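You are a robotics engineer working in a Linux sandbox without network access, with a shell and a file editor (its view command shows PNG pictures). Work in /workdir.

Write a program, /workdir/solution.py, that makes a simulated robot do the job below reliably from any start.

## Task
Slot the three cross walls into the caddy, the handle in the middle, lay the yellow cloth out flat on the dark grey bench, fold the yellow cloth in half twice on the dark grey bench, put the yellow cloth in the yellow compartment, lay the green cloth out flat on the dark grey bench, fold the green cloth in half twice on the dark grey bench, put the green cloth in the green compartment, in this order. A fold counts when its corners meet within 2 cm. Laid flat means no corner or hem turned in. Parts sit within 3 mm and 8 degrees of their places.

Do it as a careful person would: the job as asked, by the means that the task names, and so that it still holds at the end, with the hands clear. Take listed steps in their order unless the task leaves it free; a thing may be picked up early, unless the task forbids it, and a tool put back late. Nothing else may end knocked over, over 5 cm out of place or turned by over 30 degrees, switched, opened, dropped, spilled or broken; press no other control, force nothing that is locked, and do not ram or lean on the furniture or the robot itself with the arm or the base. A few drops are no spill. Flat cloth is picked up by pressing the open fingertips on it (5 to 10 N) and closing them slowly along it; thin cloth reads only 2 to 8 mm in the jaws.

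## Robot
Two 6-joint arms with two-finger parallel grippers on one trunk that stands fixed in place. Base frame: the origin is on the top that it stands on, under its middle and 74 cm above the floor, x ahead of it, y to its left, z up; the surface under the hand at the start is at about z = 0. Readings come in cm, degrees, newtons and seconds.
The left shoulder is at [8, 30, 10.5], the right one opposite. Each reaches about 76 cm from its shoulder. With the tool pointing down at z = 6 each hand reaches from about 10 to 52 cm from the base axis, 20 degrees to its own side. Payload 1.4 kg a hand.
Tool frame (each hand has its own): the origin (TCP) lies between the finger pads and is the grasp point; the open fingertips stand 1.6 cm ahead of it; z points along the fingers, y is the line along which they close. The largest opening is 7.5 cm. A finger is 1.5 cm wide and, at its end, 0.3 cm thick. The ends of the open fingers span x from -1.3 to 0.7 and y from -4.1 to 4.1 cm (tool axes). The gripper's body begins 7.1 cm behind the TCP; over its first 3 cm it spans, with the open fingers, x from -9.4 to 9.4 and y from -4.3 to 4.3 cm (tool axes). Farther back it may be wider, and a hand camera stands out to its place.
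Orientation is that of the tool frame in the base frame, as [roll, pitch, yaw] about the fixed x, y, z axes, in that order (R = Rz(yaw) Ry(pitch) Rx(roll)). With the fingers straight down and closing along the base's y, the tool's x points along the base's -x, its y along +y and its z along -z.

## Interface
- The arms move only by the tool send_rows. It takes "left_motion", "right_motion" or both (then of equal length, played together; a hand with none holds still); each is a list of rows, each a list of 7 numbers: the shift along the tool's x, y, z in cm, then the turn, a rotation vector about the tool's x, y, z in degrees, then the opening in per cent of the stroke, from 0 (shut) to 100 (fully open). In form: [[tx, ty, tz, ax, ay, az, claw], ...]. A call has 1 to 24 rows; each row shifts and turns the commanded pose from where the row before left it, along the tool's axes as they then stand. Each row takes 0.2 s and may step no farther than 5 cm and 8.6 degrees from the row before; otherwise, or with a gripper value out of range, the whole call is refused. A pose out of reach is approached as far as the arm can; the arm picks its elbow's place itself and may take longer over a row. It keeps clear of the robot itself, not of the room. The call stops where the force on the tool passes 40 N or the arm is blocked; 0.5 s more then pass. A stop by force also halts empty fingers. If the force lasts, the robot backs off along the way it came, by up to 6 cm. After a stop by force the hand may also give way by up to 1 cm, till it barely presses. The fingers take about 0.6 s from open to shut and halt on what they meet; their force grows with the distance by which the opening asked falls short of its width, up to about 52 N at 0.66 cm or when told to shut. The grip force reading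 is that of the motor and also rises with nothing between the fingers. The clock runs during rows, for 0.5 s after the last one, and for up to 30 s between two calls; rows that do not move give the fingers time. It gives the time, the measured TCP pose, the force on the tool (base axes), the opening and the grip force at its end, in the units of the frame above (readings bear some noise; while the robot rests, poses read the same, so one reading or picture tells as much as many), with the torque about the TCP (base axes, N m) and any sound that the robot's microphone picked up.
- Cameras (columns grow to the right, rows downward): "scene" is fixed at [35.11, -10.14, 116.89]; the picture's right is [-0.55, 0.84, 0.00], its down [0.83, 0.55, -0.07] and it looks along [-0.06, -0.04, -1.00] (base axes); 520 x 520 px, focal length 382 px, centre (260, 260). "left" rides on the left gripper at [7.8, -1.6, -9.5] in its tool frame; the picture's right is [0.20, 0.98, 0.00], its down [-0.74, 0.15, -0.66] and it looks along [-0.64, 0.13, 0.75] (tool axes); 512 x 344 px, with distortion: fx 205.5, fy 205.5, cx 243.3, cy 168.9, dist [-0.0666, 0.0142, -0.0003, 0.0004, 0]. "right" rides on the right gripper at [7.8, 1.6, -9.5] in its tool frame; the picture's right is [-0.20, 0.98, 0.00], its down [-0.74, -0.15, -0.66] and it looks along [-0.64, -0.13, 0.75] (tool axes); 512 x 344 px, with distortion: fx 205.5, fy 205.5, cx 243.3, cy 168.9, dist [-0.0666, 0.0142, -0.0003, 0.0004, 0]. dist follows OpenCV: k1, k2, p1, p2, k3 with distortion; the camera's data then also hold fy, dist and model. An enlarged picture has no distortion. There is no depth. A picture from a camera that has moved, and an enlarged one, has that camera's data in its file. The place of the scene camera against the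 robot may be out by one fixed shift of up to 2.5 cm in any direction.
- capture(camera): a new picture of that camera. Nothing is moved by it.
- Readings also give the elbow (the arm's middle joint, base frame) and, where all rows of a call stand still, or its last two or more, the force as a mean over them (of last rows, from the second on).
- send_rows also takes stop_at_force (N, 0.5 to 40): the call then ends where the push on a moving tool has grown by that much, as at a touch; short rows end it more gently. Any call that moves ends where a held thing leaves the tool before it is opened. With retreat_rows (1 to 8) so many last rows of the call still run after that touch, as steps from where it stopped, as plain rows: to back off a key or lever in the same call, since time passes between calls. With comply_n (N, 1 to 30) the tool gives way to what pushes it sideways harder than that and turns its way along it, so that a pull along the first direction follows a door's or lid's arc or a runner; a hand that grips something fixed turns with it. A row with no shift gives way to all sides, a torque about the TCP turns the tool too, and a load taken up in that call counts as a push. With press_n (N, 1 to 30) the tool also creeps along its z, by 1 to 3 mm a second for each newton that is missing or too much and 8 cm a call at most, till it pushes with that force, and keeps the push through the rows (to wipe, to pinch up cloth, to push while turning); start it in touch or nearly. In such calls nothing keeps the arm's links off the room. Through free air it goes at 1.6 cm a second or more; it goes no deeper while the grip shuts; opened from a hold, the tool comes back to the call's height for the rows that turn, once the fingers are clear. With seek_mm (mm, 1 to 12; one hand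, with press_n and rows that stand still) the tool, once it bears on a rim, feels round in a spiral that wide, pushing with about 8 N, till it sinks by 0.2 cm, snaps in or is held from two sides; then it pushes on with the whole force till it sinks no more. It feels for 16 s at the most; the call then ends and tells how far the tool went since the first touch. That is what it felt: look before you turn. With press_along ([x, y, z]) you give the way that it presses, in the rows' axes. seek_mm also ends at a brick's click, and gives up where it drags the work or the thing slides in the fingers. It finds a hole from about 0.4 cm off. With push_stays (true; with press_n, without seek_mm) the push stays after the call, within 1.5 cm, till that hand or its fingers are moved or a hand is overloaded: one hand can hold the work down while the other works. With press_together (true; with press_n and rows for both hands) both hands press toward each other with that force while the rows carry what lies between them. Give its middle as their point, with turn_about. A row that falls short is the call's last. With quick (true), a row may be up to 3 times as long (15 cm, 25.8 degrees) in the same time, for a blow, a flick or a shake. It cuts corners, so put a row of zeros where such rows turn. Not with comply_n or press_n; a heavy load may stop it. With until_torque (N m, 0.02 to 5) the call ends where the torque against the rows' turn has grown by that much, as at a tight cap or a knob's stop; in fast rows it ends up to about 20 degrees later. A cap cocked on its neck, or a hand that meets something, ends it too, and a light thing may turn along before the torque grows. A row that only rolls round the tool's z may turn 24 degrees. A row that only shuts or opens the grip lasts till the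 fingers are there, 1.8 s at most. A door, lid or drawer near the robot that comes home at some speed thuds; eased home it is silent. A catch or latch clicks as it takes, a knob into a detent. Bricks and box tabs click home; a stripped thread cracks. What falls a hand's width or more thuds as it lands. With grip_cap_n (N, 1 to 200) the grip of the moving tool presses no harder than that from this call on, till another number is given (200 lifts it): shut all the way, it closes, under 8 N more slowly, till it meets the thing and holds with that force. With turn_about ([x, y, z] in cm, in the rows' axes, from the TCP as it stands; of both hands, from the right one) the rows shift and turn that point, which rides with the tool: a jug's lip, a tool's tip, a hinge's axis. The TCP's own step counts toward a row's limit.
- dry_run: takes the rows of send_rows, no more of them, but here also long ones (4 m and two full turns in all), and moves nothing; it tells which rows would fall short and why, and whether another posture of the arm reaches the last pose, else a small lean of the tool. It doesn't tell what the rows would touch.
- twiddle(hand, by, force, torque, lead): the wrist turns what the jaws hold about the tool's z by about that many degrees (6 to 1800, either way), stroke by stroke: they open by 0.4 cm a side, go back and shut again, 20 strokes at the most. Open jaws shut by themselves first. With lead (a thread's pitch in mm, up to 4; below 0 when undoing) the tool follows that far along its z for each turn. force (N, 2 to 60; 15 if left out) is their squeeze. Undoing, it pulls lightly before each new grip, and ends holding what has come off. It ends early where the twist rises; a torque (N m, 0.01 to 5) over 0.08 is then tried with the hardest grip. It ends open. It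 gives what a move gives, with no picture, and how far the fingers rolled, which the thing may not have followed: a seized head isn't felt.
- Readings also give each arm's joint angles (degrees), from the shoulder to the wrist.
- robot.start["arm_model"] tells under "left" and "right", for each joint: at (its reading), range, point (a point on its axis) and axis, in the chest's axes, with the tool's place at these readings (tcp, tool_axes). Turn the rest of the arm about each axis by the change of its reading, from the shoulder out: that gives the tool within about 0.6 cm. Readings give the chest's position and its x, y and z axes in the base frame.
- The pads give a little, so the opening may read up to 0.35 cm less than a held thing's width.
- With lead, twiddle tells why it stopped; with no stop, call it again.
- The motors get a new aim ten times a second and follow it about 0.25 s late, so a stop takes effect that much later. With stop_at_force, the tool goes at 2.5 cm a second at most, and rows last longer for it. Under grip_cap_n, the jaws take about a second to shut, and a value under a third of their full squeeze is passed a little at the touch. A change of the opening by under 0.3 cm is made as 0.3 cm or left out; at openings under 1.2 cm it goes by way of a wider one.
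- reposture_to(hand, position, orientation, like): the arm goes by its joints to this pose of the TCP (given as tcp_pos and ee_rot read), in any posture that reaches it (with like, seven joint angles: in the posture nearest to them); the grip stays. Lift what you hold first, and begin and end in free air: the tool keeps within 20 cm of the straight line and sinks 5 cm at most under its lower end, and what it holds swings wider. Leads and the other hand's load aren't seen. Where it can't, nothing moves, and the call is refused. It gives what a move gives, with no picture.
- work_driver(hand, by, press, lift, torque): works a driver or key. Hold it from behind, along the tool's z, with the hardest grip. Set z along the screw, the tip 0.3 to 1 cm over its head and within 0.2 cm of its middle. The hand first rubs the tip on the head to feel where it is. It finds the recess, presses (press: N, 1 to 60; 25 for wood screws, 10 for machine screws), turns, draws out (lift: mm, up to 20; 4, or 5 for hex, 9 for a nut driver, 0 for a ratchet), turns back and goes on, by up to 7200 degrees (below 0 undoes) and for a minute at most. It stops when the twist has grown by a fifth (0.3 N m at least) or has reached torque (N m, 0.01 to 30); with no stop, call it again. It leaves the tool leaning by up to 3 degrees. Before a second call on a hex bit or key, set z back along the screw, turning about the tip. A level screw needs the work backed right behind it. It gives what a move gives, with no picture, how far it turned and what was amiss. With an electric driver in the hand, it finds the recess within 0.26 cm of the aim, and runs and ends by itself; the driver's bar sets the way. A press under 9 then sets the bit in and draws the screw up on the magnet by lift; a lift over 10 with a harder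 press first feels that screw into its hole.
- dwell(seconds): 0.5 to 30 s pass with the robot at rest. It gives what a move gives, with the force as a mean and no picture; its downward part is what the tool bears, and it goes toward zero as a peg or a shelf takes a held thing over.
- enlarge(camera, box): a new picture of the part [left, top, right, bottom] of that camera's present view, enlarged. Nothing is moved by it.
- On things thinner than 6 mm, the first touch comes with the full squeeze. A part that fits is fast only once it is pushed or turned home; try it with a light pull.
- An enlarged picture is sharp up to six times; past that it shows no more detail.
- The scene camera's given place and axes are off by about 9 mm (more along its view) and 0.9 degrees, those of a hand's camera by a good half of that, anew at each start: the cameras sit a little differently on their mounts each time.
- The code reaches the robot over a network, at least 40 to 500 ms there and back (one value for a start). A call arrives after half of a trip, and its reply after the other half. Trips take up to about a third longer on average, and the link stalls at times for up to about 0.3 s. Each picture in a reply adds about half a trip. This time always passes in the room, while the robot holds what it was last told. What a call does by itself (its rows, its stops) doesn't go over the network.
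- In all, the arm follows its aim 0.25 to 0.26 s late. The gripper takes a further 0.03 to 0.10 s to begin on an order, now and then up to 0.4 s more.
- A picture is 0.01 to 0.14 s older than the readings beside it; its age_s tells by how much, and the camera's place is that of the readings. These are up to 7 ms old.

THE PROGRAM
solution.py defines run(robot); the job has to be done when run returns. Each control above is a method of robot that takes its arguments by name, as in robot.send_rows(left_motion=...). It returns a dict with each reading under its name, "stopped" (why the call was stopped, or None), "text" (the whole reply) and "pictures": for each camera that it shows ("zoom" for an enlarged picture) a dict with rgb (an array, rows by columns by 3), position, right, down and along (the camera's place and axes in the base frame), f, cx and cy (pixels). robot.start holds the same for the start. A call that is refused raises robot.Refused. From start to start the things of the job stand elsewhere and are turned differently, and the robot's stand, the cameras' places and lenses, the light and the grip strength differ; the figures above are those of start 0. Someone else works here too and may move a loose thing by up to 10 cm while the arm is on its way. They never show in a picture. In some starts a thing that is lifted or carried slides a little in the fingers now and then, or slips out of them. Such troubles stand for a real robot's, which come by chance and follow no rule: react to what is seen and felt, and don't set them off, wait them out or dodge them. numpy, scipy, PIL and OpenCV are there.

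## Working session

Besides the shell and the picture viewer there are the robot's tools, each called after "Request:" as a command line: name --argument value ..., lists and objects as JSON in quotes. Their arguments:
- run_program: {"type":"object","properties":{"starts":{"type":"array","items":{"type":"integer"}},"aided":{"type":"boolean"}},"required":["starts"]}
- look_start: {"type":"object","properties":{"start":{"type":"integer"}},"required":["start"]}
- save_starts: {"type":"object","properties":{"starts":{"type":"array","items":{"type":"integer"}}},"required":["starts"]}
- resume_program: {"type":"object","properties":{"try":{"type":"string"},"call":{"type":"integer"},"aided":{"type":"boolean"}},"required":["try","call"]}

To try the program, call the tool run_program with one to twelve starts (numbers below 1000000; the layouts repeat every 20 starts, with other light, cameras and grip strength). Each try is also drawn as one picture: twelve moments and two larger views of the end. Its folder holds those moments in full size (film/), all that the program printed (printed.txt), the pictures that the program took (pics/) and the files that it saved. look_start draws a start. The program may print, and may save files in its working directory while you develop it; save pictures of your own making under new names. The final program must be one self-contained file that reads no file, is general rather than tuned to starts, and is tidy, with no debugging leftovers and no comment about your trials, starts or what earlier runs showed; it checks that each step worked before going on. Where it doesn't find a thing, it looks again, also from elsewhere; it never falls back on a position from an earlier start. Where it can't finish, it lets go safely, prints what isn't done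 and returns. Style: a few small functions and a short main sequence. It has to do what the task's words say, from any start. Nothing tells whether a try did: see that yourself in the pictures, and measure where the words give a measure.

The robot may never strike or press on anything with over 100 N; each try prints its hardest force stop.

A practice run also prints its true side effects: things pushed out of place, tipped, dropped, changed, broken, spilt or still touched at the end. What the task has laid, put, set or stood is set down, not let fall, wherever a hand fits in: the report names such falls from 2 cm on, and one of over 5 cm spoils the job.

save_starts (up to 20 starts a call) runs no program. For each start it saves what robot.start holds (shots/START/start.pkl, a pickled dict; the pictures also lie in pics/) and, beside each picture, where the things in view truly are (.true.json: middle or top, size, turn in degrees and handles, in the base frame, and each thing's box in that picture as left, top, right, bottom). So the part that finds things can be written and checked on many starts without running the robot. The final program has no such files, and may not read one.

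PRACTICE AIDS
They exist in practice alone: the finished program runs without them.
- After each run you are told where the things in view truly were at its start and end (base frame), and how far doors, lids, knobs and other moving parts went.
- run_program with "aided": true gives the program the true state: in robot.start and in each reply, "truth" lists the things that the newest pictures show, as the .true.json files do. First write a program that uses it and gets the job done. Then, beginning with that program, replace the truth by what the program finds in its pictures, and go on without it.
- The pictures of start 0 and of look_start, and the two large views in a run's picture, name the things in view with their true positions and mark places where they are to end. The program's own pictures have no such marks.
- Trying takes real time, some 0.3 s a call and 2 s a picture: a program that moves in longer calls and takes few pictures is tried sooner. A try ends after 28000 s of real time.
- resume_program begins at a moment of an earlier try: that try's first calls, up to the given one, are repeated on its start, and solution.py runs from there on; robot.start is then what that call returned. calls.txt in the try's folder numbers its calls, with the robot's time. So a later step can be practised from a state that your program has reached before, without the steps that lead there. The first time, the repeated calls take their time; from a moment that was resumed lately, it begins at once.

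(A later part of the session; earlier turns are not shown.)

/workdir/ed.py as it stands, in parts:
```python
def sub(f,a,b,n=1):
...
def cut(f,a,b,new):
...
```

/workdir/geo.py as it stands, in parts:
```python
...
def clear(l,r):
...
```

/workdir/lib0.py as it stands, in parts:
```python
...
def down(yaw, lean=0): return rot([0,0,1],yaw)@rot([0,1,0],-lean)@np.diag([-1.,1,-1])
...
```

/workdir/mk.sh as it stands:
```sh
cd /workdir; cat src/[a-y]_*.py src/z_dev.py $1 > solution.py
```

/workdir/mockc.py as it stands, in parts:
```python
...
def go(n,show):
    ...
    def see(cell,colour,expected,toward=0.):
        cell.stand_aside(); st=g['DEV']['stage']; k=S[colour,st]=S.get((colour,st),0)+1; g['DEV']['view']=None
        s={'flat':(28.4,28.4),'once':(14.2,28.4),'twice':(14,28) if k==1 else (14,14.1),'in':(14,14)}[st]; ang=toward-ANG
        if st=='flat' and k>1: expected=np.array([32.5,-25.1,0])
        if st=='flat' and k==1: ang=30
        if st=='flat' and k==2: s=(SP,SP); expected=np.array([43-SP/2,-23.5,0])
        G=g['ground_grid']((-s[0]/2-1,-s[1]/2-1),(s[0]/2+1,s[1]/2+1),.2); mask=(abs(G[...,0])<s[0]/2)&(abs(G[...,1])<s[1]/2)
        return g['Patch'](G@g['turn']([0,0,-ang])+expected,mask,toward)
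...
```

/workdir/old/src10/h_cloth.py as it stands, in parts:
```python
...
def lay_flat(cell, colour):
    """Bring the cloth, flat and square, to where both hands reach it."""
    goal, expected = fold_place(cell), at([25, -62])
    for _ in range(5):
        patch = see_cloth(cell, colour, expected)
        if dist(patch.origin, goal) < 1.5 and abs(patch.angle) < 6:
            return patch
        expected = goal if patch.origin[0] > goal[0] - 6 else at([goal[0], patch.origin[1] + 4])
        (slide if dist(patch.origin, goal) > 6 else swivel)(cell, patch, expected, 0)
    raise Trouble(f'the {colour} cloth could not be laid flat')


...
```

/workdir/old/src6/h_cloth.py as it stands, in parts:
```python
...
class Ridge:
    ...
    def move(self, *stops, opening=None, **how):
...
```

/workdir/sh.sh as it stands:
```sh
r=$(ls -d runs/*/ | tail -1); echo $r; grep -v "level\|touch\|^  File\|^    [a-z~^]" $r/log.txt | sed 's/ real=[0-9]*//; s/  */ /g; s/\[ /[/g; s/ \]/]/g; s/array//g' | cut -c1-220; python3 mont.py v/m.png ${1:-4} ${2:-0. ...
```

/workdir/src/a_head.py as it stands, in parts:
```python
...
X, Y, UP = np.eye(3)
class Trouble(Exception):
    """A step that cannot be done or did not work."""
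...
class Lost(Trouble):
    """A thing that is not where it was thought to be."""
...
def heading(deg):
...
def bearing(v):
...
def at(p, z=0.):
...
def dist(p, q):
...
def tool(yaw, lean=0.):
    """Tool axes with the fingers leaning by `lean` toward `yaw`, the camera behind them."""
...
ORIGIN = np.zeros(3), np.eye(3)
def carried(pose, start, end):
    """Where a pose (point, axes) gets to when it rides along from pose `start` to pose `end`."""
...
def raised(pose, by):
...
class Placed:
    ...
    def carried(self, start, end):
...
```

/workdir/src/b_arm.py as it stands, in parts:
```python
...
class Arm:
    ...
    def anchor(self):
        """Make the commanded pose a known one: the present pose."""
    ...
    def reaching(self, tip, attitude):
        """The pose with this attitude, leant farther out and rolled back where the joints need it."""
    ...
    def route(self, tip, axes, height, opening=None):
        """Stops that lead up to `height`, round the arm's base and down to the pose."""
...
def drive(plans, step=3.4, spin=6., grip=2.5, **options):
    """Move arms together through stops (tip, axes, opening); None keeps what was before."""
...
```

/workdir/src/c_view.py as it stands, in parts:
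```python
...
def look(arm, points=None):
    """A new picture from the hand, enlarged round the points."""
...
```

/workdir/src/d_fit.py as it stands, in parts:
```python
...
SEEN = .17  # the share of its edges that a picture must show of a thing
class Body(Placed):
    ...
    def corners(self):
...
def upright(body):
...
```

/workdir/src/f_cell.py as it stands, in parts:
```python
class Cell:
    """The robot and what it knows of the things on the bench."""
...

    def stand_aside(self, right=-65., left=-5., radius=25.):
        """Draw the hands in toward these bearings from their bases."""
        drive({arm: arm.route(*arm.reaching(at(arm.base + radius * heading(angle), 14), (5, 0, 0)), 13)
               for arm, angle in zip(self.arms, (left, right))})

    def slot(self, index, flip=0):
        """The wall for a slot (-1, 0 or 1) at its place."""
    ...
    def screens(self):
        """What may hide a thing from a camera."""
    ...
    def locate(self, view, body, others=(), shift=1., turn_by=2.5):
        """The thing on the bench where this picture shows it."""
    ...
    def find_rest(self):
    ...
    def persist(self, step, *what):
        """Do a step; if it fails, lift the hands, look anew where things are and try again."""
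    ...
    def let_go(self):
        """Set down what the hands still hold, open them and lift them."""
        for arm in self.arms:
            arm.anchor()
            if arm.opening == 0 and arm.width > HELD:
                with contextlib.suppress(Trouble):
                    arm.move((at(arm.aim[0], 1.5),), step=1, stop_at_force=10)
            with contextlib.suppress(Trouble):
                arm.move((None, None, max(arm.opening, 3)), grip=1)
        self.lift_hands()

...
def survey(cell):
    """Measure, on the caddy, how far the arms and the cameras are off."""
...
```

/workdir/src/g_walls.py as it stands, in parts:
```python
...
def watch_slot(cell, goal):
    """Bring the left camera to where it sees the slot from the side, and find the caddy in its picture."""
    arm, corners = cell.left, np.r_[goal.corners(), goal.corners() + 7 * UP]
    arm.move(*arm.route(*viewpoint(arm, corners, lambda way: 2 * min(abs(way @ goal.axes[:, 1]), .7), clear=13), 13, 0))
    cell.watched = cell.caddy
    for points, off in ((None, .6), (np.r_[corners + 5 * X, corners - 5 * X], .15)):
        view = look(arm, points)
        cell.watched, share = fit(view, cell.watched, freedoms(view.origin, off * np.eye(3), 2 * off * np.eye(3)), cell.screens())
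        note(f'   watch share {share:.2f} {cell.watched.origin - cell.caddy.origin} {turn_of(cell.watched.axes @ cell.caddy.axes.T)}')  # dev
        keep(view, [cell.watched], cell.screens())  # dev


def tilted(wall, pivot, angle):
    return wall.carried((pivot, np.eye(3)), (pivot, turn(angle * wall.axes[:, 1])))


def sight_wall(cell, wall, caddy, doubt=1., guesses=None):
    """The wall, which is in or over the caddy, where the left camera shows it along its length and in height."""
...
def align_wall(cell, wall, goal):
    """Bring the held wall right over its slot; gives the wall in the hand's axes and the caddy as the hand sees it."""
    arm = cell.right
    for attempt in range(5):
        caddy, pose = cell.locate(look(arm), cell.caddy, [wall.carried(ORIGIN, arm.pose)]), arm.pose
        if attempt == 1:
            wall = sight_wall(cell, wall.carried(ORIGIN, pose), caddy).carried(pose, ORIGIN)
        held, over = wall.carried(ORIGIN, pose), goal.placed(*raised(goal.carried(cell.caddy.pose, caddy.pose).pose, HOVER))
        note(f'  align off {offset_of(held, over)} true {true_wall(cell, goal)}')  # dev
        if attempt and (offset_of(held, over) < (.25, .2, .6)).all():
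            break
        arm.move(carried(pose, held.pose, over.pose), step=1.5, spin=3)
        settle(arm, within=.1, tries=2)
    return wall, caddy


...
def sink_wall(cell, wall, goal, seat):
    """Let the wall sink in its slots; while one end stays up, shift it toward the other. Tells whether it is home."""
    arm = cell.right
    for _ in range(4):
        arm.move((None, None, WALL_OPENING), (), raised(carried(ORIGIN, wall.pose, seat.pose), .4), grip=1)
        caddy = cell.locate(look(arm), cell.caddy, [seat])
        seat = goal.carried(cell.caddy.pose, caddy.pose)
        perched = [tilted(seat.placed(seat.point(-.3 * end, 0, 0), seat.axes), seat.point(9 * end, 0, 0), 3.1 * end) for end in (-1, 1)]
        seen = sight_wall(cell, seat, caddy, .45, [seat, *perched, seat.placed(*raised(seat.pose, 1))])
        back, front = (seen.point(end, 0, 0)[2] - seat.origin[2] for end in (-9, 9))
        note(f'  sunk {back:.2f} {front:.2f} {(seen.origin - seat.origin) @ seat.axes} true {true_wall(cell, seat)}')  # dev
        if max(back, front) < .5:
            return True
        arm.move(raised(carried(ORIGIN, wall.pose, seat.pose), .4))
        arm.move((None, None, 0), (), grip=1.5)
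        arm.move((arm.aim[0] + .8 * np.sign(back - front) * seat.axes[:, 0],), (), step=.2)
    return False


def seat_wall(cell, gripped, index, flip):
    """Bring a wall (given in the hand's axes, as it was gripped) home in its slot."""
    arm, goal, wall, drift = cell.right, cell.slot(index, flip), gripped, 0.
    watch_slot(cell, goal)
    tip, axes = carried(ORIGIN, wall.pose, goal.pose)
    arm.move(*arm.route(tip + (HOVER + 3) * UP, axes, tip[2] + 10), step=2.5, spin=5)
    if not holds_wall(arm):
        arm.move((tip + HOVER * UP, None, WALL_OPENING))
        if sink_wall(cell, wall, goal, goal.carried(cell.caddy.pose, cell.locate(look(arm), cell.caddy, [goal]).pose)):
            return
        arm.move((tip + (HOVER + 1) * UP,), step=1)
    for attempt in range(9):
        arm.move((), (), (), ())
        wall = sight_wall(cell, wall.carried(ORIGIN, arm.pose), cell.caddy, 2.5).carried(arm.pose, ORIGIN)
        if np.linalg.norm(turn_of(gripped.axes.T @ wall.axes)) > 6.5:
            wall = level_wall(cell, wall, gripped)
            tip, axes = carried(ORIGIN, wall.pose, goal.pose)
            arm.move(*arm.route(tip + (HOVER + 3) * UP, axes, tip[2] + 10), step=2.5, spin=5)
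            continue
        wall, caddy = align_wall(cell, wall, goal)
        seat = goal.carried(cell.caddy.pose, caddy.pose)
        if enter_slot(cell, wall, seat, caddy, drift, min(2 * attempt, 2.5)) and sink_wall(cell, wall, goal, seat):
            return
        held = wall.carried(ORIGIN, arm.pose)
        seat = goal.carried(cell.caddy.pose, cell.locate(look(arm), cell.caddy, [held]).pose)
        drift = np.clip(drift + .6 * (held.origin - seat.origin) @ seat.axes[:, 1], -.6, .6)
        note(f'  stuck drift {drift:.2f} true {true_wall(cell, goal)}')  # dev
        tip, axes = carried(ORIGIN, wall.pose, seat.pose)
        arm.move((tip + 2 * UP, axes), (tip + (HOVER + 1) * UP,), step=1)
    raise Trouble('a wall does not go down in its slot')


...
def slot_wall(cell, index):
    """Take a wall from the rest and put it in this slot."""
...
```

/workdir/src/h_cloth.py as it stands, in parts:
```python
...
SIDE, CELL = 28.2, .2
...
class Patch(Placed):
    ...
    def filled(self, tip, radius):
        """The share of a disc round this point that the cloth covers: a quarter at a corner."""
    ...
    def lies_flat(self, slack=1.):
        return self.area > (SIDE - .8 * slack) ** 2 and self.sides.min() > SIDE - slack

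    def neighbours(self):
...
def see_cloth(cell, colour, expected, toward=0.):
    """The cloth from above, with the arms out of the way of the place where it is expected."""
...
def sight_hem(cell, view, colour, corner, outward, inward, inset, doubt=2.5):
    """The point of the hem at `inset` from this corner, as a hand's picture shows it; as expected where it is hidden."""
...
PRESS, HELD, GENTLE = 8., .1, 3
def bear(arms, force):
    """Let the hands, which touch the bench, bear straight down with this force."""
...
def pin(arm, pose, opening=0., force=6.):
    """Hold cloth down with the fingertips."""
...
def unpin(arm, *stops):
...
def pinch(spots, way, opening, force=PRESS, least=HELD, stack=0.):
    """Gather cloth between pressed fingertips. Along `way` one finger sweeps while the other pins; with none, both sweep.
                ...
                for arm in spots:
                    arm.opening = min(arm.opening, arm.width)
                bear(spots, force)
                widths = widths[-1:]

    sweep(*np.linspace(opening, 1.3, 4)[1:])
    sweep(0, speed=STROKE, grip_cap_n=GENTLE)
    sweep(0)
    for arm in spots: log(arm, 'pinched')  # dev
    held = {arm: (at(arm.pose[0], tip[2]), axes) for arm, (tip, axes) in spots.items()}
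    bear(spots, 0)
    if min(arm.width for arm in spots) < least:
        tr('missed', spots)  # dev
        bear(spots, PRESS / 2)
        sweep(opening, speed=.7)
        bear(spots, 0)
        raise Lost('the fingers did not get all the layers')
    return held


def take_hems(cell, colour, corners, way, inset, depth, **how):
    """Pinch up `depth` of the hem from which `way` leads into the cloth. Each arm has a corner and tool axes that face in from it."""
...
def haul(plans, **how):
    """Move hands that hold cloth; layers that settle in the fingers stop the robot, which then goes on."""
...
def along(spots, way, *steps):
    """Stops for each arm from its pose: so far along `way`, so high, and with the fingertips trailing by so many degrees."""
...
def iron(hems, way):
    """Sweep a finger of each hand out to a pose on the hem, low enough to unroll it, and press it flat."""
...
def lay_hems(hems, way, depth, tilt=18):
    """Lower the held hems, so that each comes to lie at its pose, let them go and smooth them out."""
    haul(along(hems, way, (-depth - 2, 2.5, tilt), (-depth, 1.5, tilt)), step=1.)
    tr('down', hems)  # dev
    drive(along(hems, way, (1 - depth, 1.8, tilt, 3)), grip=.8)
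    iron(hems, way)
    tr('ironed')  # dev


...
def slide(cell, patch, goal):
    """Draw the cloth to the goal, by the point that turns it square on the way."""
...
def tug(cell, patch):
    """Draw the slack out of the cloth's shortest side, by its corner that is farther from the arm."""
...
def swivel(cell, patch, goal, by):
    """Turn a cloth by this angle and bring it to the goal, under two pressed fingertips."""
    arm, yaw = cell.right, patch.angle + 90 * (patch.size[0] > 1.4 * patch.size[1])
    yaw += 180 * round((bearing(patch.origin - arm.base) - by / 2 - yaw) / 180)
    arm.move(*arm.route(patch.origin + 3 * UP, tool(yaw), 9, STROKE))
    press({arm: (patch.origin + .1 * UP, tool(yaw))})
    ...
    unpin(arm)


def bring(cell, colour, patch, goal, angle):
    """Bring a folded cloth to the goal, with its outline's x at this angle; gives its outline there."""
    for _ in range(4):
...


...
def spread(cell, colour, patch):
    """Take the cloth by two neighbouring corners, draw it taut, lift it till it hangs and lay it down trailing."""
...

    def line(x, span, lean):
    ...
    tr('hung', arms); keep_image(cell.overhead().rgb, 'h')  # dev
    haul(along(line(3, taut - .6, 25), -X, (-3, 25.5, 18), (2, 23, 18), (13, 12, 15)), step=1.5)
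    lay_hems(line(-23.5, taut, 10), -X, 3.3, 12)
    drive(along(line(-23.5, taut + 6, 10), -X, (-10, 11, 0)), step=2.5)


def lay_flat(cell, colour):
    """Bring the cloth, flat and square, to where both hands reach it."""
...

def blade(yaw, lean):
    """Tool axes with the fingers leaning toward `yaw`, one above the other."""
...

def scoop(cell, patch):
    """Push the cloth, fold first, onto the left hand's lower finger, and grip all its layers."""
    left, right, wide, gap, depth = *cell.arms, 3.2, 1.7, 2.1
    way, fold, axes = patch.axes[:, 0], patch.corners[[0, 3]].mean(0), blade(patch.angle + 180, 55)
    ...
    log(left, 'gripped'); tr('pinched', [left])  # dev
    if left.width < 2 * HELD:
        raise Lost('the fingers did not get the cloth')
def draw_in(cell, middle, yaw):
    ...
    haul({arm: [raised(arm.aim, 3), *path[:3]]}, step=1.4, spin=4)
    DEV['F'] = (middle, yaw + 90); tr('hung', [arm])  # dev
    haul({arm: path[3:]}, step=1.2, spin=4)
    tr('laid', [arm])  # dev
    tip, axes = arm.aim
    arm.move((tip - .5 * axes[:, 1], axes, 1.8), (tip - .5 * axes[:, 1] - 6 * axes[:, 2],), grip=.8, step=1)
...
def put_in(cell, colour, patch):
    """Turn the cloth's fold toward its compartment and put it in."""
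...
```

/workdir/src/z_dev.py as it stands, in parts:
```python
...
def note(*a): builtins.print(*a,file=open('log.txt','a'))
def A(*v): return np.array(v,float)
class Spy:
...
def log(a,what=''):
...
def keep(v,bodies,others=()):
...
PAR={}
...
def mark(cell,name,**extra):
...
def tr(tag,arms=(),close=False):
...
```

```bash
cd /workdir && awk '/== slot -1/,/TEXT 238/' runs/079_start143/log.txt | sed 's/ real=[0-9]*//; s/  */ /g' | cut -c1-200 | grep -v "guess"; grep -h "sunk" runs/079_start*/log.txt | cut -c1-100 | awk '{print $2,$3, $(NF-9),$(NF-8),$(NF-7),$(NF-6)}' | tr '\n' ';' | cut -c1-1500; grep -c stuck runs/079_start*/log.txt | tr '\n' ' '
```

```text
== slot -1 place 3.2 grasp [0. 0. 1.8] lean 0
 locate share 0.47 moved [ 0.16 -0.08 0.03] [-0.36 0.16 -0.81]
 before grip r t=251.2 c=186 tip=[ 27.12 -13.3 2.36] d=[ 0.06 -0.08 0.06] dR=[-0.4 -0. -0.1] F=[0.4 0.9 1.1] w=2.64
 gripped r t=252.9 c=187 tip=[ 27.31 -13.23 2.17] d=[ 0.25 -0.01 -0.13] dR=[-0.2 -0.6 -0.2] F=[-1.1 -0.2 2.5] w=0.41
 watch share 0.48 [-0.66 0.86 -0.17] [-0.31 0.1 -2.39]
 watch share 0.58 [-0.69 0.92 -0.14] [-0.31 0.08 -2.32]
 shares 0.57 0.57 0.30 moved [-2.38 -0. -0.82] [ 0. -1.44 0.01]
 locate share 0.49 moved [-0.68 1.29 0.43] [ 0.5 0.31 -2.12]
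 align off [4.21 1.21 2.01] true [ 0.66 -1.93 7.05] yaw 2 tilt 1 z [7.4, 11.1] caddy [30.4, 6.5] 88.0
 locate share 0.62 moved [-0.65 1.29 0.47] [ 0.02 0.13 -2.29]
 shares 0.58 0.58 0.37 moved [-0.03 -0. 0.6 ] [-0. 0.68 0.01]
 align off [0.04 0.08 0.62] true [0.11 2.35 5.15] yaw -1 tilt 0 z [5.6, 9.2] caddy [30.4, 6.5] 88.0
 locate share 0.63 moved [-0.6 1.17 0.68] [ 0.11 0.01 -2.34]
 align off [0.02 0.07 0.38] true [0.01 2.35 4.25] yaw -1 tilt 1 z [4.7, 8.3] caddy [30.4, 6.5] 88.0
 mouth r t=279.5 c=206 tip=[10.13 9.77 4.89] d=[ 0.2 0.1 -0.3] dR=[-0.1 -0.1 -0.2] F=[0.7 6.5 0.5] w=0.38
 half down r t=283.1 c=207 tip=[10.01 9.86 4.16] d=[0.08 0.19 0.07] dR=[ 0.2 -0.4 0.3] F=[0.2 6.3 2.3] w=0.38
 shares 0.50 0.50 0.52 moved [0.4 0. 0.11] [-0. -0.09 0. ]
 half off [0.6 0. 1.12] [0.6 0. 1.08] true [0.1 2.45 1.05] yaw 0 tilt 1 z [1.5, 5.0] caddy [30.4, 6.5] 88.0
 locate share 0.57 moved [-0.53 1.28 0.57] [ 0.32 -0.01 -2.38]
 shares 0.49 0.49 0.56 moved [ 0.16 -0.01 0.49] [ 0. -3.76 0.05]
 sunk -0.15 1.13 [ 0.16 -0.01 0.49] true [0.11 2.35 0.55] yaw 0 tilt 4 z [0.4, 5.2] caddy [30.4, 6.5] 88.0
 locate share 0.60 moved [-0.46 1.16 0.5 ] [ 0.17 0.05 -2.44]
 shares 0.48 0.47 0.57 moved [ 0.2 -0. 0.52] [ 0. -3.66 0.04]
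 sunk -0.08 1.12 [ 0.2 -0. 0.52] true [0.01 1.32 0.55] yaw 1 tilt 3 z [0.4, 5.1] caddy [30.5, 6.5] 87.0
 locate share 0.58 moved [-0.49 1.15 0.4 ] [ 0.15 0.11 -2.35]
 shares 0.47 0.47 0.58 moved [ 0.24 -0. 0.54] [-0. -3.53 0.04]
 sunk -0.04 1.12 [ 0.24 -0. 0.54] true [0.02 1.02 0.55] yaw 0 tilt 3 z [0.4, 5.1] caddy [30.5, 6.5] 87.0
 locate share 0.58 moved [-0.54 1.33 0.45] [ 0.14 0.1 -2.34]
 shares 0.50 0.50 0.56 moved [ 0.31 -0. 0.52] [ 0. -3.68 0.01]
 sunk -0.08 1.12 [ 0.31 -0. 0.52] true [0.03 0.82 0.55] yaw 1 tilt 3 z [0.4, 5.1] caddy [30.5, 6.5] 87.0
 locate share 0.50 moved [0.89 0.88 0.6 ] [ 0.12 0.05 -2.27]
 stuck drift 0.60 true [0.05 1.05 0.55] yaw 0 tilt 3 z [0.4, 5.1] caddy [30.5, 6.3] 88.0
 SHIFT cloth caddy [30.8 6.4 87. ] [31.3 6.3 87. ] call 236
 shares 0.28 0.49 0.47 moved [-0.99 -0. -0.86] [-0. -2.42 0.01]
 locate share 0.59 moved [0.45 0.66 0.6 ] [-0.07 0.24 -2.94]
 align off [0.98 0.71 0.8 ] true [0.45 0.54 5.45] yaw 1 tilt 2 z [5.6, 9.8] caddy [31.3, 6.3] 87.0
 TEXT 238 ['right hand out of reach, approached as far as the arm can: row 1 (row 1: the arm would meet the other arm; short by 0.8 cm and 1.0 degrees)']
0.02 0.08 0 tilt 0 z;0.03 0.15 yaw 0 tilt 0;-0.06 0.10 yaw 0 tilt 0;-0.24 0.08 0 tilt 0 z;0.02 0.07 0.05] yaw 0 tilt;0.04 0.11 0.05] yaw 0 tilt;1.02 0.13 yaw 0 tilt 3;0.05 0.09 yaw 0 tilt 0;0.02 0.11 0.05] yaw 0 tilt;-0.03 0.22 0.05] yaw 0 tilt;-0.11 0.06 yaw 0 tilt 0;0.06 0.02 yaw 0 tilt 0;-0.05 0.23 0.05] yaw 0 tilt;0.96 0.16 yaw 0 tilt 3;-0.20 0.20 yaw 0 tilt 0;0.05 0.12 0.05] yaw 0 tilt;-0.03 0.11 yaw 0 tilt 0;-0.24 0.20 yaw 0 tilt 0;0.10 0.13 yaw 0 tilt 0;0.03 0.10 0.05] yaw 0 tilt;0.02 0.09 0 tilt 0 z;0.01 0.08 yaw 0 tilt 0;0.01 0.07 yaw 0 tilt 0;1.05 0.13 yaw 0 tilt 3;-0.00 0.09 0 tilt 0 z;0.04 1.06 yaw 0 tilt 3;0.12 0.11 yaw 0 tilt 0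;0.04 0.13 yaw 0 tilt 0;0.82 0.27 yaw 0 tilt 3;-0.07 0.22 yaw 0 tilt 0;0.04 -0.01 0.05] yaw 0 tilt;0.01 0.16 yaw 0 tilt 0;0.95 0.19 yaw 0 tilt 3;-0.06 0.25 yaw 0 tilt 0;-0.02 0.14 0.05] yaw 0 tilt;0.07 0.27 0.05] yaw 0 tilt;-0.01 0.10 yaw 0 tilt 0;0.08 0.12 yaw 0 tilt 0;-0.04 0.30 yaw 0 tilt 0;0.03 0.08 yaw 0 tilt 0;0.08 0.07 0.05] yaw -1 tilt;-0.15 1.13 yaw 0 tilt 4;-0.08 1.12 yaw 1 tilt 3;-0.04 1.12 yaw 0 tilt 3;-0.08 1.12 yaw 1 tilt 3;
runs/079_start132/log.txt:0 runs/079_start133/log.txt:0 runs/079_start134/log.txt:1 runs/079_start135/log.txt:0 runs/079_start136/log.txt:0 runs/079_start137/log.txt:0 runs/079_start138/log.txt:0 runs/079_start139/log.txt:1 runs/079_start140/log.txt:0 runs/079_start141/log.txt:2 runs/079_start142/log.txt:1 runs/079_start143/log.txt:6 
```

```bash
cd /workdir && cp -r src old/src15 && PYTHONPATH=. python3 - <<'E'
from ed import *
sub('f_cell.py','''    def stand_aside(self, right=-65., left=-5., radius=25.):
        """Draw the hands in toward these bearings from their bases."""
        drive({arm: arm.route(*arm.reaching(at(arm.base + radius * heading(angle), 14), (5, 0, 0)), 13)
               for arm, angle in zip(self.arms, (left, right))})
''','''    def stand_aside(self, right=-85., left=-5., radius=25.):
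        """Draw the hands in toward these bearings from their bases: together, or else one after the other."""
        poses = {arm: arm.reaching(at(arm.base + radius * heading(angle), 14), (5, 0, 0))
                 for arm, angle in zip(self.arms, (left, right)) if angle is not None}
        try:
            drive({arm: arm.route(*pose, 13) for arm, pose in poses.items()})
        except Stopped:
            for arm, pose in poses.items():
                arm.move(*arm.route(*pose, 13))
''')
sub('f_cell.py','''            arm.anchor()
            arm.move((at(arm.aim[0], max(arm.aim[0][2], 12)),), step=1.5)''','''            arm.anchor()
            with contextlib.suppress(Trouble):
                arm.move((at(arm.aim[0], max(arm.aim[0][2], 12)),), step=1.5)''')
sub('g_walls.py','''        keep(view, [cell.watched], cell.screens())  # dev


def tilted''','''        keep(view, [cell.watched], cell.screens())  # dev
    if share < SEEN:
        raise Lost('the caddy is not where it was')
    if max(map(dist, cell.watched.corners(), cell.caddy.corners())) > .7:
        cell.caddy = upright(cell.watched)


def tilted''')
sub('g_walls.py','''    arm, goal, wall, drift = cell.right, cell.slot(index, flip), gripped, 0.
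    watch_slot(cell, goal)
''','''    watch_slot(cell, cell.slot(index))
    arm, goal, wall, drift = cell.right, cell.slot(index, flip), gripped, 0.
''')
sub('g_walls.py','''        wall = sight_wall(cell, wall.carried(ORIGIN, arm.pose), cell.caddy, 2.5).carried(arm.pose, ORIGIN)
''','''        held = wall.carried(ORIGIN, arm.pose)
        wall = sight_wall(cell, held, cell.locate(look(arm), cell.caddy, [held]), 2.5).carried(arm.pose, ORIGIN)
''')
sub('h_cloth.py','''        return self.area > (SIDE - .8 * slack) ** 2 and self.sides.min() > SIDE - slack
''','''        """Whether the outline lacks no more than `slack` of a side, and none of its corners is cut off."""
        return (self.area > (SIDE - .6 * slack) ** 2 and self.sides.min() > SIDE - slack
                and max(self.filled(corner, 2.5) for corner in self.corners) < .38)
''')
sub('h_cloth.py','''    for arm in spots: log(arm, 'pinched')  # dev
    held = {arm: (at(arm.pose[0], tip[2]), axes) for arm, (tip, axes) in spots.items()}
    bear(spots, 0)
    if min(arm.width for arm in spots) < least:
''','''    for arm in spots: log(arm, 'pinched')  # dev
    held, thickness = {arm: (at(arm.pose[0], tip[2]), axes) for arm, (tip, axes) in spots.items()}, min(arm.width for arm in spots)
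    bear(spots, 0)
    if thickness < least or min(arm.width for arm in spots) < HELD:
''')
sub('h_cloth.py','''    """Lower the held hems, so that each comes to lie at its pose, let them go and smooth them out."""
    haul(along(hems, way, (-depth - 2, 2.5, tilt), (-depth, 1.5, tilt)), step=1.)
    tr('down', hems)  # dev
''','''    """Let go of hems that are held low, `depth` short of their poses, and smooth them out to there."""
''')
sub('h_cloth.py','''    arm, yaw = cell.right, patch.angle + 90 * (patch.size[0] > 1.4 * patch.size[1])
    yaw += 180 * round((bearing(patch.origin - arm.base) - by / 2 - yaw) / 180)
''','''    arm = cell.right
    yaw = patch.angle + 90 * round((bearing(patch.origin - arm.base) - by / 2 - patch.angle) / 90)
''')
sub('h_cloth.py','''def bring(cell, colour, patch, goal, angle):''','''def bring(cell, colour, patch, goal, angle, slack=2.):''')
sub('h_cloth.py','''    for _ in range(4):
        if dist(patch.origin, goal) < 2 and abs(patch.angle - angle) < 8:
            break
        by = np.clip(angle - patch.angle, -110, 110)
''','''    for _ in range(5):
        if dist(patch.origin, goal) < slack and abs(patch.angle - angle) < 4 * slack:
            break
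        by = np.clip(angle - patch.angle, -110, 110)
''')
sub('h_cloth.py','''    haul(along(line(3, taut - .6, 25), -X, (-3, 25.5, 18), (2, 23, 18), (13, 12, 15)), step=1.5)
''','''    haul(along(line(3, taut - .6, 25), -X, (-3, 25.5, 18), (2, 23, 18), (13, 12, 15)), step=1.5)
    haul(along(line(-23.5, taut, 10), -X, (-5.3, 2.5, 12), (-3.3, 1.5, 12)), step=1.)
''')
cut('h_cloth.py','def lay_flat(','def blade(','''def work_place(cell):
    """Where the cloths are folded: beside the caddy, in reach of both hands."""
    return at([cell.right.base[0] + 26.5, cell.caddy.origin[1] - 17.5 - SIDE / 2])


def lay_flat(cell, colour):
    """Bring the cloth, flat and square, to the work place."""
    goal, expected, tugs = work_place(cell), at([25, -62]), 0
    for _ in range(14):
        patch = see_cloth(cell, colour, expected)
        expected = goal if patch.origin[0] > goal[0] - 6 or patch.origin[1] > -36 else at([goal[0], patch.origin[1] + 4])
        try:
            if dist(patch.origin, goal) > (6 if patch.lies_flat(2) else 11):
                slide(cell, patch, expected)
            elif patch.area > .8 * SIDE ** 2 and not patch.lies_flat(1.7) and tugs < 3:
                tugs += 1
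                tug(cell, patch)
            elif not patch.lies_flat(2.3):
                tugs = 0
                spread(cell, colour, patch)
            elif dist(patch.origin, goal) > 2 or abs(patch.angle) > 7:
                swivel(cell, patch, goal, -patch.angle)
            else:
                return patch
        except (Lost, Stopped) as trouble:
            note('RETRY lay_flat', repr(trouble))  # dev
            cell.let_go()
    raise Trouble(f'the {colour} cloth could not be laid flat')


def fold_once(cell, colour, patch):
    """Pinch up the cloth's middle line at both ends, lift it till the halves hang together, and lay them down."""
    arms, way, opening = cell.arms, patch.axes[:, 0], 5.
    inward = {arm: -arm.side * patch.axes[:, 1] for arm in arms}
    sides = dict(zip(arms, (patch.corners[[1, 0]], patch.corners[[2, 3]])))
    spots = {arm: (sides[arm].mean(0), tool(patch.angle - 90, lean)) for arm, lean in zip(arms, (20, 8))}

    def ends(arm, corners):
        view = look(arm)
        return [sight_hem(cell, view, colour, corner, end * way, inward[arm], .3) for corner, end in zip(corners, (-1, 1))]

    drive({arm: arm.route(*raised(spot, 9), 10, opening) for arm, spot in spots.items()})
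    for arm in arms:
        spots[arm] = np.mean(ends(arm, sides[arm]), 0) + 1.7 * inward[arm] + .1 * UP, spots[arm][1]
    DEV['F'] = (patch.origin, patch.angle + 180); tr('before')  # dev
    held = {arm: (tip - .3 * inward[arm], axes) for arm, (tip, axes) in pinch(spots, 0 * way, opening).items()}
    tr('pinched', arms[:1])  # dev
    hang = (SIDE - opening) / 2
    haul(along(held, way, (0, 4, 0), (0, 8, 0), (-3, hang + 1.5, 0), (-12, hang + 3, 5)), step=1.4)
    tr('hung', arms[:1])  # dev
    haul(along(held, way, (-10, hang + .8, 10), (-5.5, hang - .8, 16), (-1.5, hang - 3, 20), (3.5, 3, 20), (5.5, .8, 20)), step=1.2)
    drive(along(held, way, (6.7, 1.2, 20, 3)), grip=.8)
    drive(along({arm: (tip - inward[arm], axes) for arm, (tip, axes) in held.items()}, way, (6.4, 7, 10), (0, 10, 5)), step=2)
    strip = see_cloth(cell, colour, patch.origin, patch.angle + 180)
    tr('done')  # dev
    return strip


def take_end(cell, colour, strip, inset):
    """Pinch up the strip's right end near its two corners, while the left hand pins the other end."""
    way, inward = -strip.axes[:, 1], -strip.axes[:, 0]
    pin(cell.left, (strip.corners[3] + 2.5 * inward - 2 * way + .1 * UP, tool(bearing(-way), 20)))
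    try:
        return take_hems(cell, colour, {cell.right: (strip.corners[0], tool(bearing(inward), 5))}, way, inset, PAR['depth'],
                         force=11, least=.26, stack=.15)[cell.right]
    finally:
        unpin(cell.left)
        cell.stand_aside(right=None)


def fold_twice(cell, colour, patch):
    """Carry the strip's right end over and lay it on the left end, corners on corners."""
    arm, inset, short = cell.right, 4., 3.1
    for attempt in itertools.count():
        patch = bring(cell, colour, patch, work_place(cell), 180, 4)
        DEV['F'] = (patch.origin, patch.angle + 90)  # dev
        try:
            start, axes = take_end(cell, colour, patch, inset)
            break
        except Lost:
            note('RETRY twice')  # dev
            if attempt == 3:
                raise
            patch = see_cloth(cell, colour, work_place(cell), 180)
    way, inward, corner = -patch.axes[:, 1], -patch.axes[:, 0], patch.corners[3]
    run = dist(start, corner + inset * inward) - 4.9
    rise = [(run * (1 - np.cos(np.pi * part)) / 2, .42 * run * np.sin(np.pi * part), 18 * part) for part in (.14, .28, .4, .5)]
    haul(along({arm: (start, axes)}, way, *rise), step=1.4)
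    for doubt, steps in zip((6, 2.5, 1.5), (*PATHS[PAR['path']], [(-short, 1.5, 18)])):
        with contextlib.suppress(Lost):
            corner = sight_hem(cell, look(arm), colour, corner, way, inward, .3, doubt) - .3 * inward
        tr(f'sight{doubt}')  # dev
        hem = {arm: (corner + (inset + .25) * inward, axes)}
        haul(along(hem, way, *steps), step=1.2)
    tr('down', [arm])  # dev
    lay_hems(hem, way, short)
    edge = {arm: (corner + 1.5 * inward, axes)}
    drive(along(edge, way, (-7, 4.5, 0), (-7, 1.5, 0)), step=1.5)
    iron(edge, way)
    arm.move((corner - 10 * way + inward + 11 * UP,), step=2.5)
    packet = see_cloth(cell, colour, patch.origin + 7 * way, bearing(-way))
    tr('done')  # dev
    return packet


PATHS = dict(low=([(-10.8, 6.5, 18), (-8.3, 4, 18)], [(-5, 2.5, 18), (-3.6, 1.8, 18)]),
             mid=([(-10.6, 8.3, 18), (-7.6, 6.2, 18)], [(-5.6, 4, 18), (-3.6, 2.3, 18)]),
             arc=([(-10, 9, 18), (-7, 7.3, 18)], [(-5, 5.3, 18), (-3.6, 2.8, 18)]))


''')
sub('h_cloth.py','''def scoop(cell, patch):''','''def scoop(cell, patch, depth):''')
sub('h_cloth.py','''left, right, wide, gap, depth = *cell.arms, 3.2, 1.7, 2.1''','''left, right, wide, gap = *cell.arms, 3.2, 1.7''')
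sub('h_cloth.py','if left.width < 2 * HELD:','if left.width < HELD:')
sub('h_cloth.py','scoop(cell, patch)\n','scoop(cell, patch, PAR[\'depth\'] + .7 * attempt)\n')
sub('h_cloth.py',"""    DEV['F'] = (middle, yaw + 90); tr('hung', [arm])  # dev
""","""    DEV['F'] = (middle, yaw + 90)  # dev
""")
sub('h_cloth.py',"""    tr('laid', [arm])  # dev
""","")
sub('h_cloth.py',"""    tr('ironed')  # dev
""","")
E
cat > e41.py <<'E'


def run(robot):
    cell=DEV['cell']=Cell(Spy(robot))
    rng=np.random.default_rng(int(robot.start['pictures']['scene']['rgb'].astype(int).sum()))
    pick=lambda *v: v[rng.integers(len(v))]
    def stage(name,**par): DEV['stage']=name; PAR.clear(); PAR.update(par); note('PAR',name,par)
    try:
        survey(cell); cell.find_rest(); home=cell.rest.pose
        for index in (0,1,-1): slot_wall(cell,index)
        cell.persist(move_rest,A(-10,-40.7,0))
        for colour in ('yellow','green'):
            DEV['colour']=colour; mark(cell,colour)
            try:
                stage('flat'); p=lay_flat(cell,colour); mark(cell,colour+'flat',p=p)
                stage('once'); p=fold_once(cell,colour,p); mark(cell,colour+'once',p=p)
                stage('twice',path=pick('low','mid','arc'),depth=4.3); p=fold_twice(cell,colour,p); mark(cell,colour+'twice',p=p)
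                stage('in',depth=pick(2.3,3,3.7)); put_in(cell,colour,p); mark(cell,colour+'in')
            except Trouble as e:
                note('TROUBLE',e,traceback.format_exc()); cell.let_go(); return
    except Exception: note(traceback.format_exc())
E
sed -i "s/'twice':(14,28) if k==1 else (14,14.1)/'twice':(14,14.1)/; s/-25.1,0\])/-26.1,0])/" mockc.py
bash mk.sh e41.py && SP=28.4 python3 mockc.py 900 0 1 && SKIP=0 SP=20 python3 mockc.py 600 2; cat ed.py; ls runs/079_start135/cp*
```

```text
0 == move rest [ 22.3  -14.16   0.75] [ -0.     0.   -30.38] -> [ -5.84 -43.1    0.75] [ -0.     0.   -12.12]
## yellow call 27 t=47.0
## yellowflat call 51 t=93.8
## yellowonce call 74 t=137.2
## yellowtwice call 121 t=219.8
## yellowin call 183 t=351.2
## green call 183 t=351.2
## greenflat call 207 t=396.6
## greenonce call 230 t=440.0
## greentwice call 277 t=522.4
## greenin call 339 t=654.2

1 == move rest [ 15.3  -13.48   0.75] [-0.    0.   -5.36] -> [ -5.84 -43.1    0.75] [ -0.     0.   -12.12]
## yellow call 27 t=46.8
## yellowflat call 51 t=93.6
## yellowonce call 74 t=137.0
## yellowtwice call 121 t=219.6
## yellowin call 183 t=352.4
## green call 183 t=352.4
## greenflat call 207 t=397.8
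## greenonce call 230 t=441.2
## greentwice call 277 t=523.8
## greenin call 339 t=656.2

2  taut 23.2 w [0.4, 0.4]
   span 24.2 taut 24.7 w [0.4, 0.4]
   span 25.7 taut 26.2 w [0.4, 0.4]
## yellowflat call 202 t=292.4
## yellowonce call 225 t=335.8
## yellowtwice call 272 t=418.4
## yellowin call 334 t=549.8
## green call 334 t=549.8
 spread [ 43.  -13.5   0. ] [ 43.  -33.3   0. ] angle 0
   span 19.7 taut 20.4 w [0.4, 0.4]
   span 21.2 taut 21.8 w [0.4, 0.4]
   span 22.7 taut 23.2 w [0.4, 0.4]
   span 24.2 taut 24.7 w [0.4, 0.4]
   span 25.7 taut 26.2 w [0.4, 0.4]
## greenflat call 382 t=639.8
## greenonce call 405 t=683.2
## greentwice call 452 t=765.8
## greenin call 514 t=898.2

def sub(f,a,b,n=1):
    f='/workdir/src/'+f
    s=open(f).read(); assert s.count(a)>=1,(f,a); assert n==0 or s.count(a)==1,(f,a,s.count(a)); open(f,'w').write(s.replace(a,b))
def cut(f,a,b,new):
    "replace from the start of a up to the start of b (b=None: to the end)"
    f='/workdir/src/'+f
    s=open(f).read(); i=s.index(a); j=len(s) if b is None else s.index(b,i+1); open(f,'w').write(s[:i]+new+s[j:])
runs/079_start135/cp_end.pkl
runs/079_start135/cp_green.pkl
runs/079_start135/cp_greenflat.pkl
runs/079_start135/cp_greenin.pkl
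runs/079_start135/cp_greenonce.pkl
runs/079_start135/cp_greentwice.pkl
runs/079_start135/cp_yellow.pkl
runs/079_start135/cp_yellowflat.pkl
runs/079_start135/cp_yellowin.pkl
runs/079_start135/cp_yellowonce.pkl
runs/079_start135/cp_yellowtwice.pkl
```

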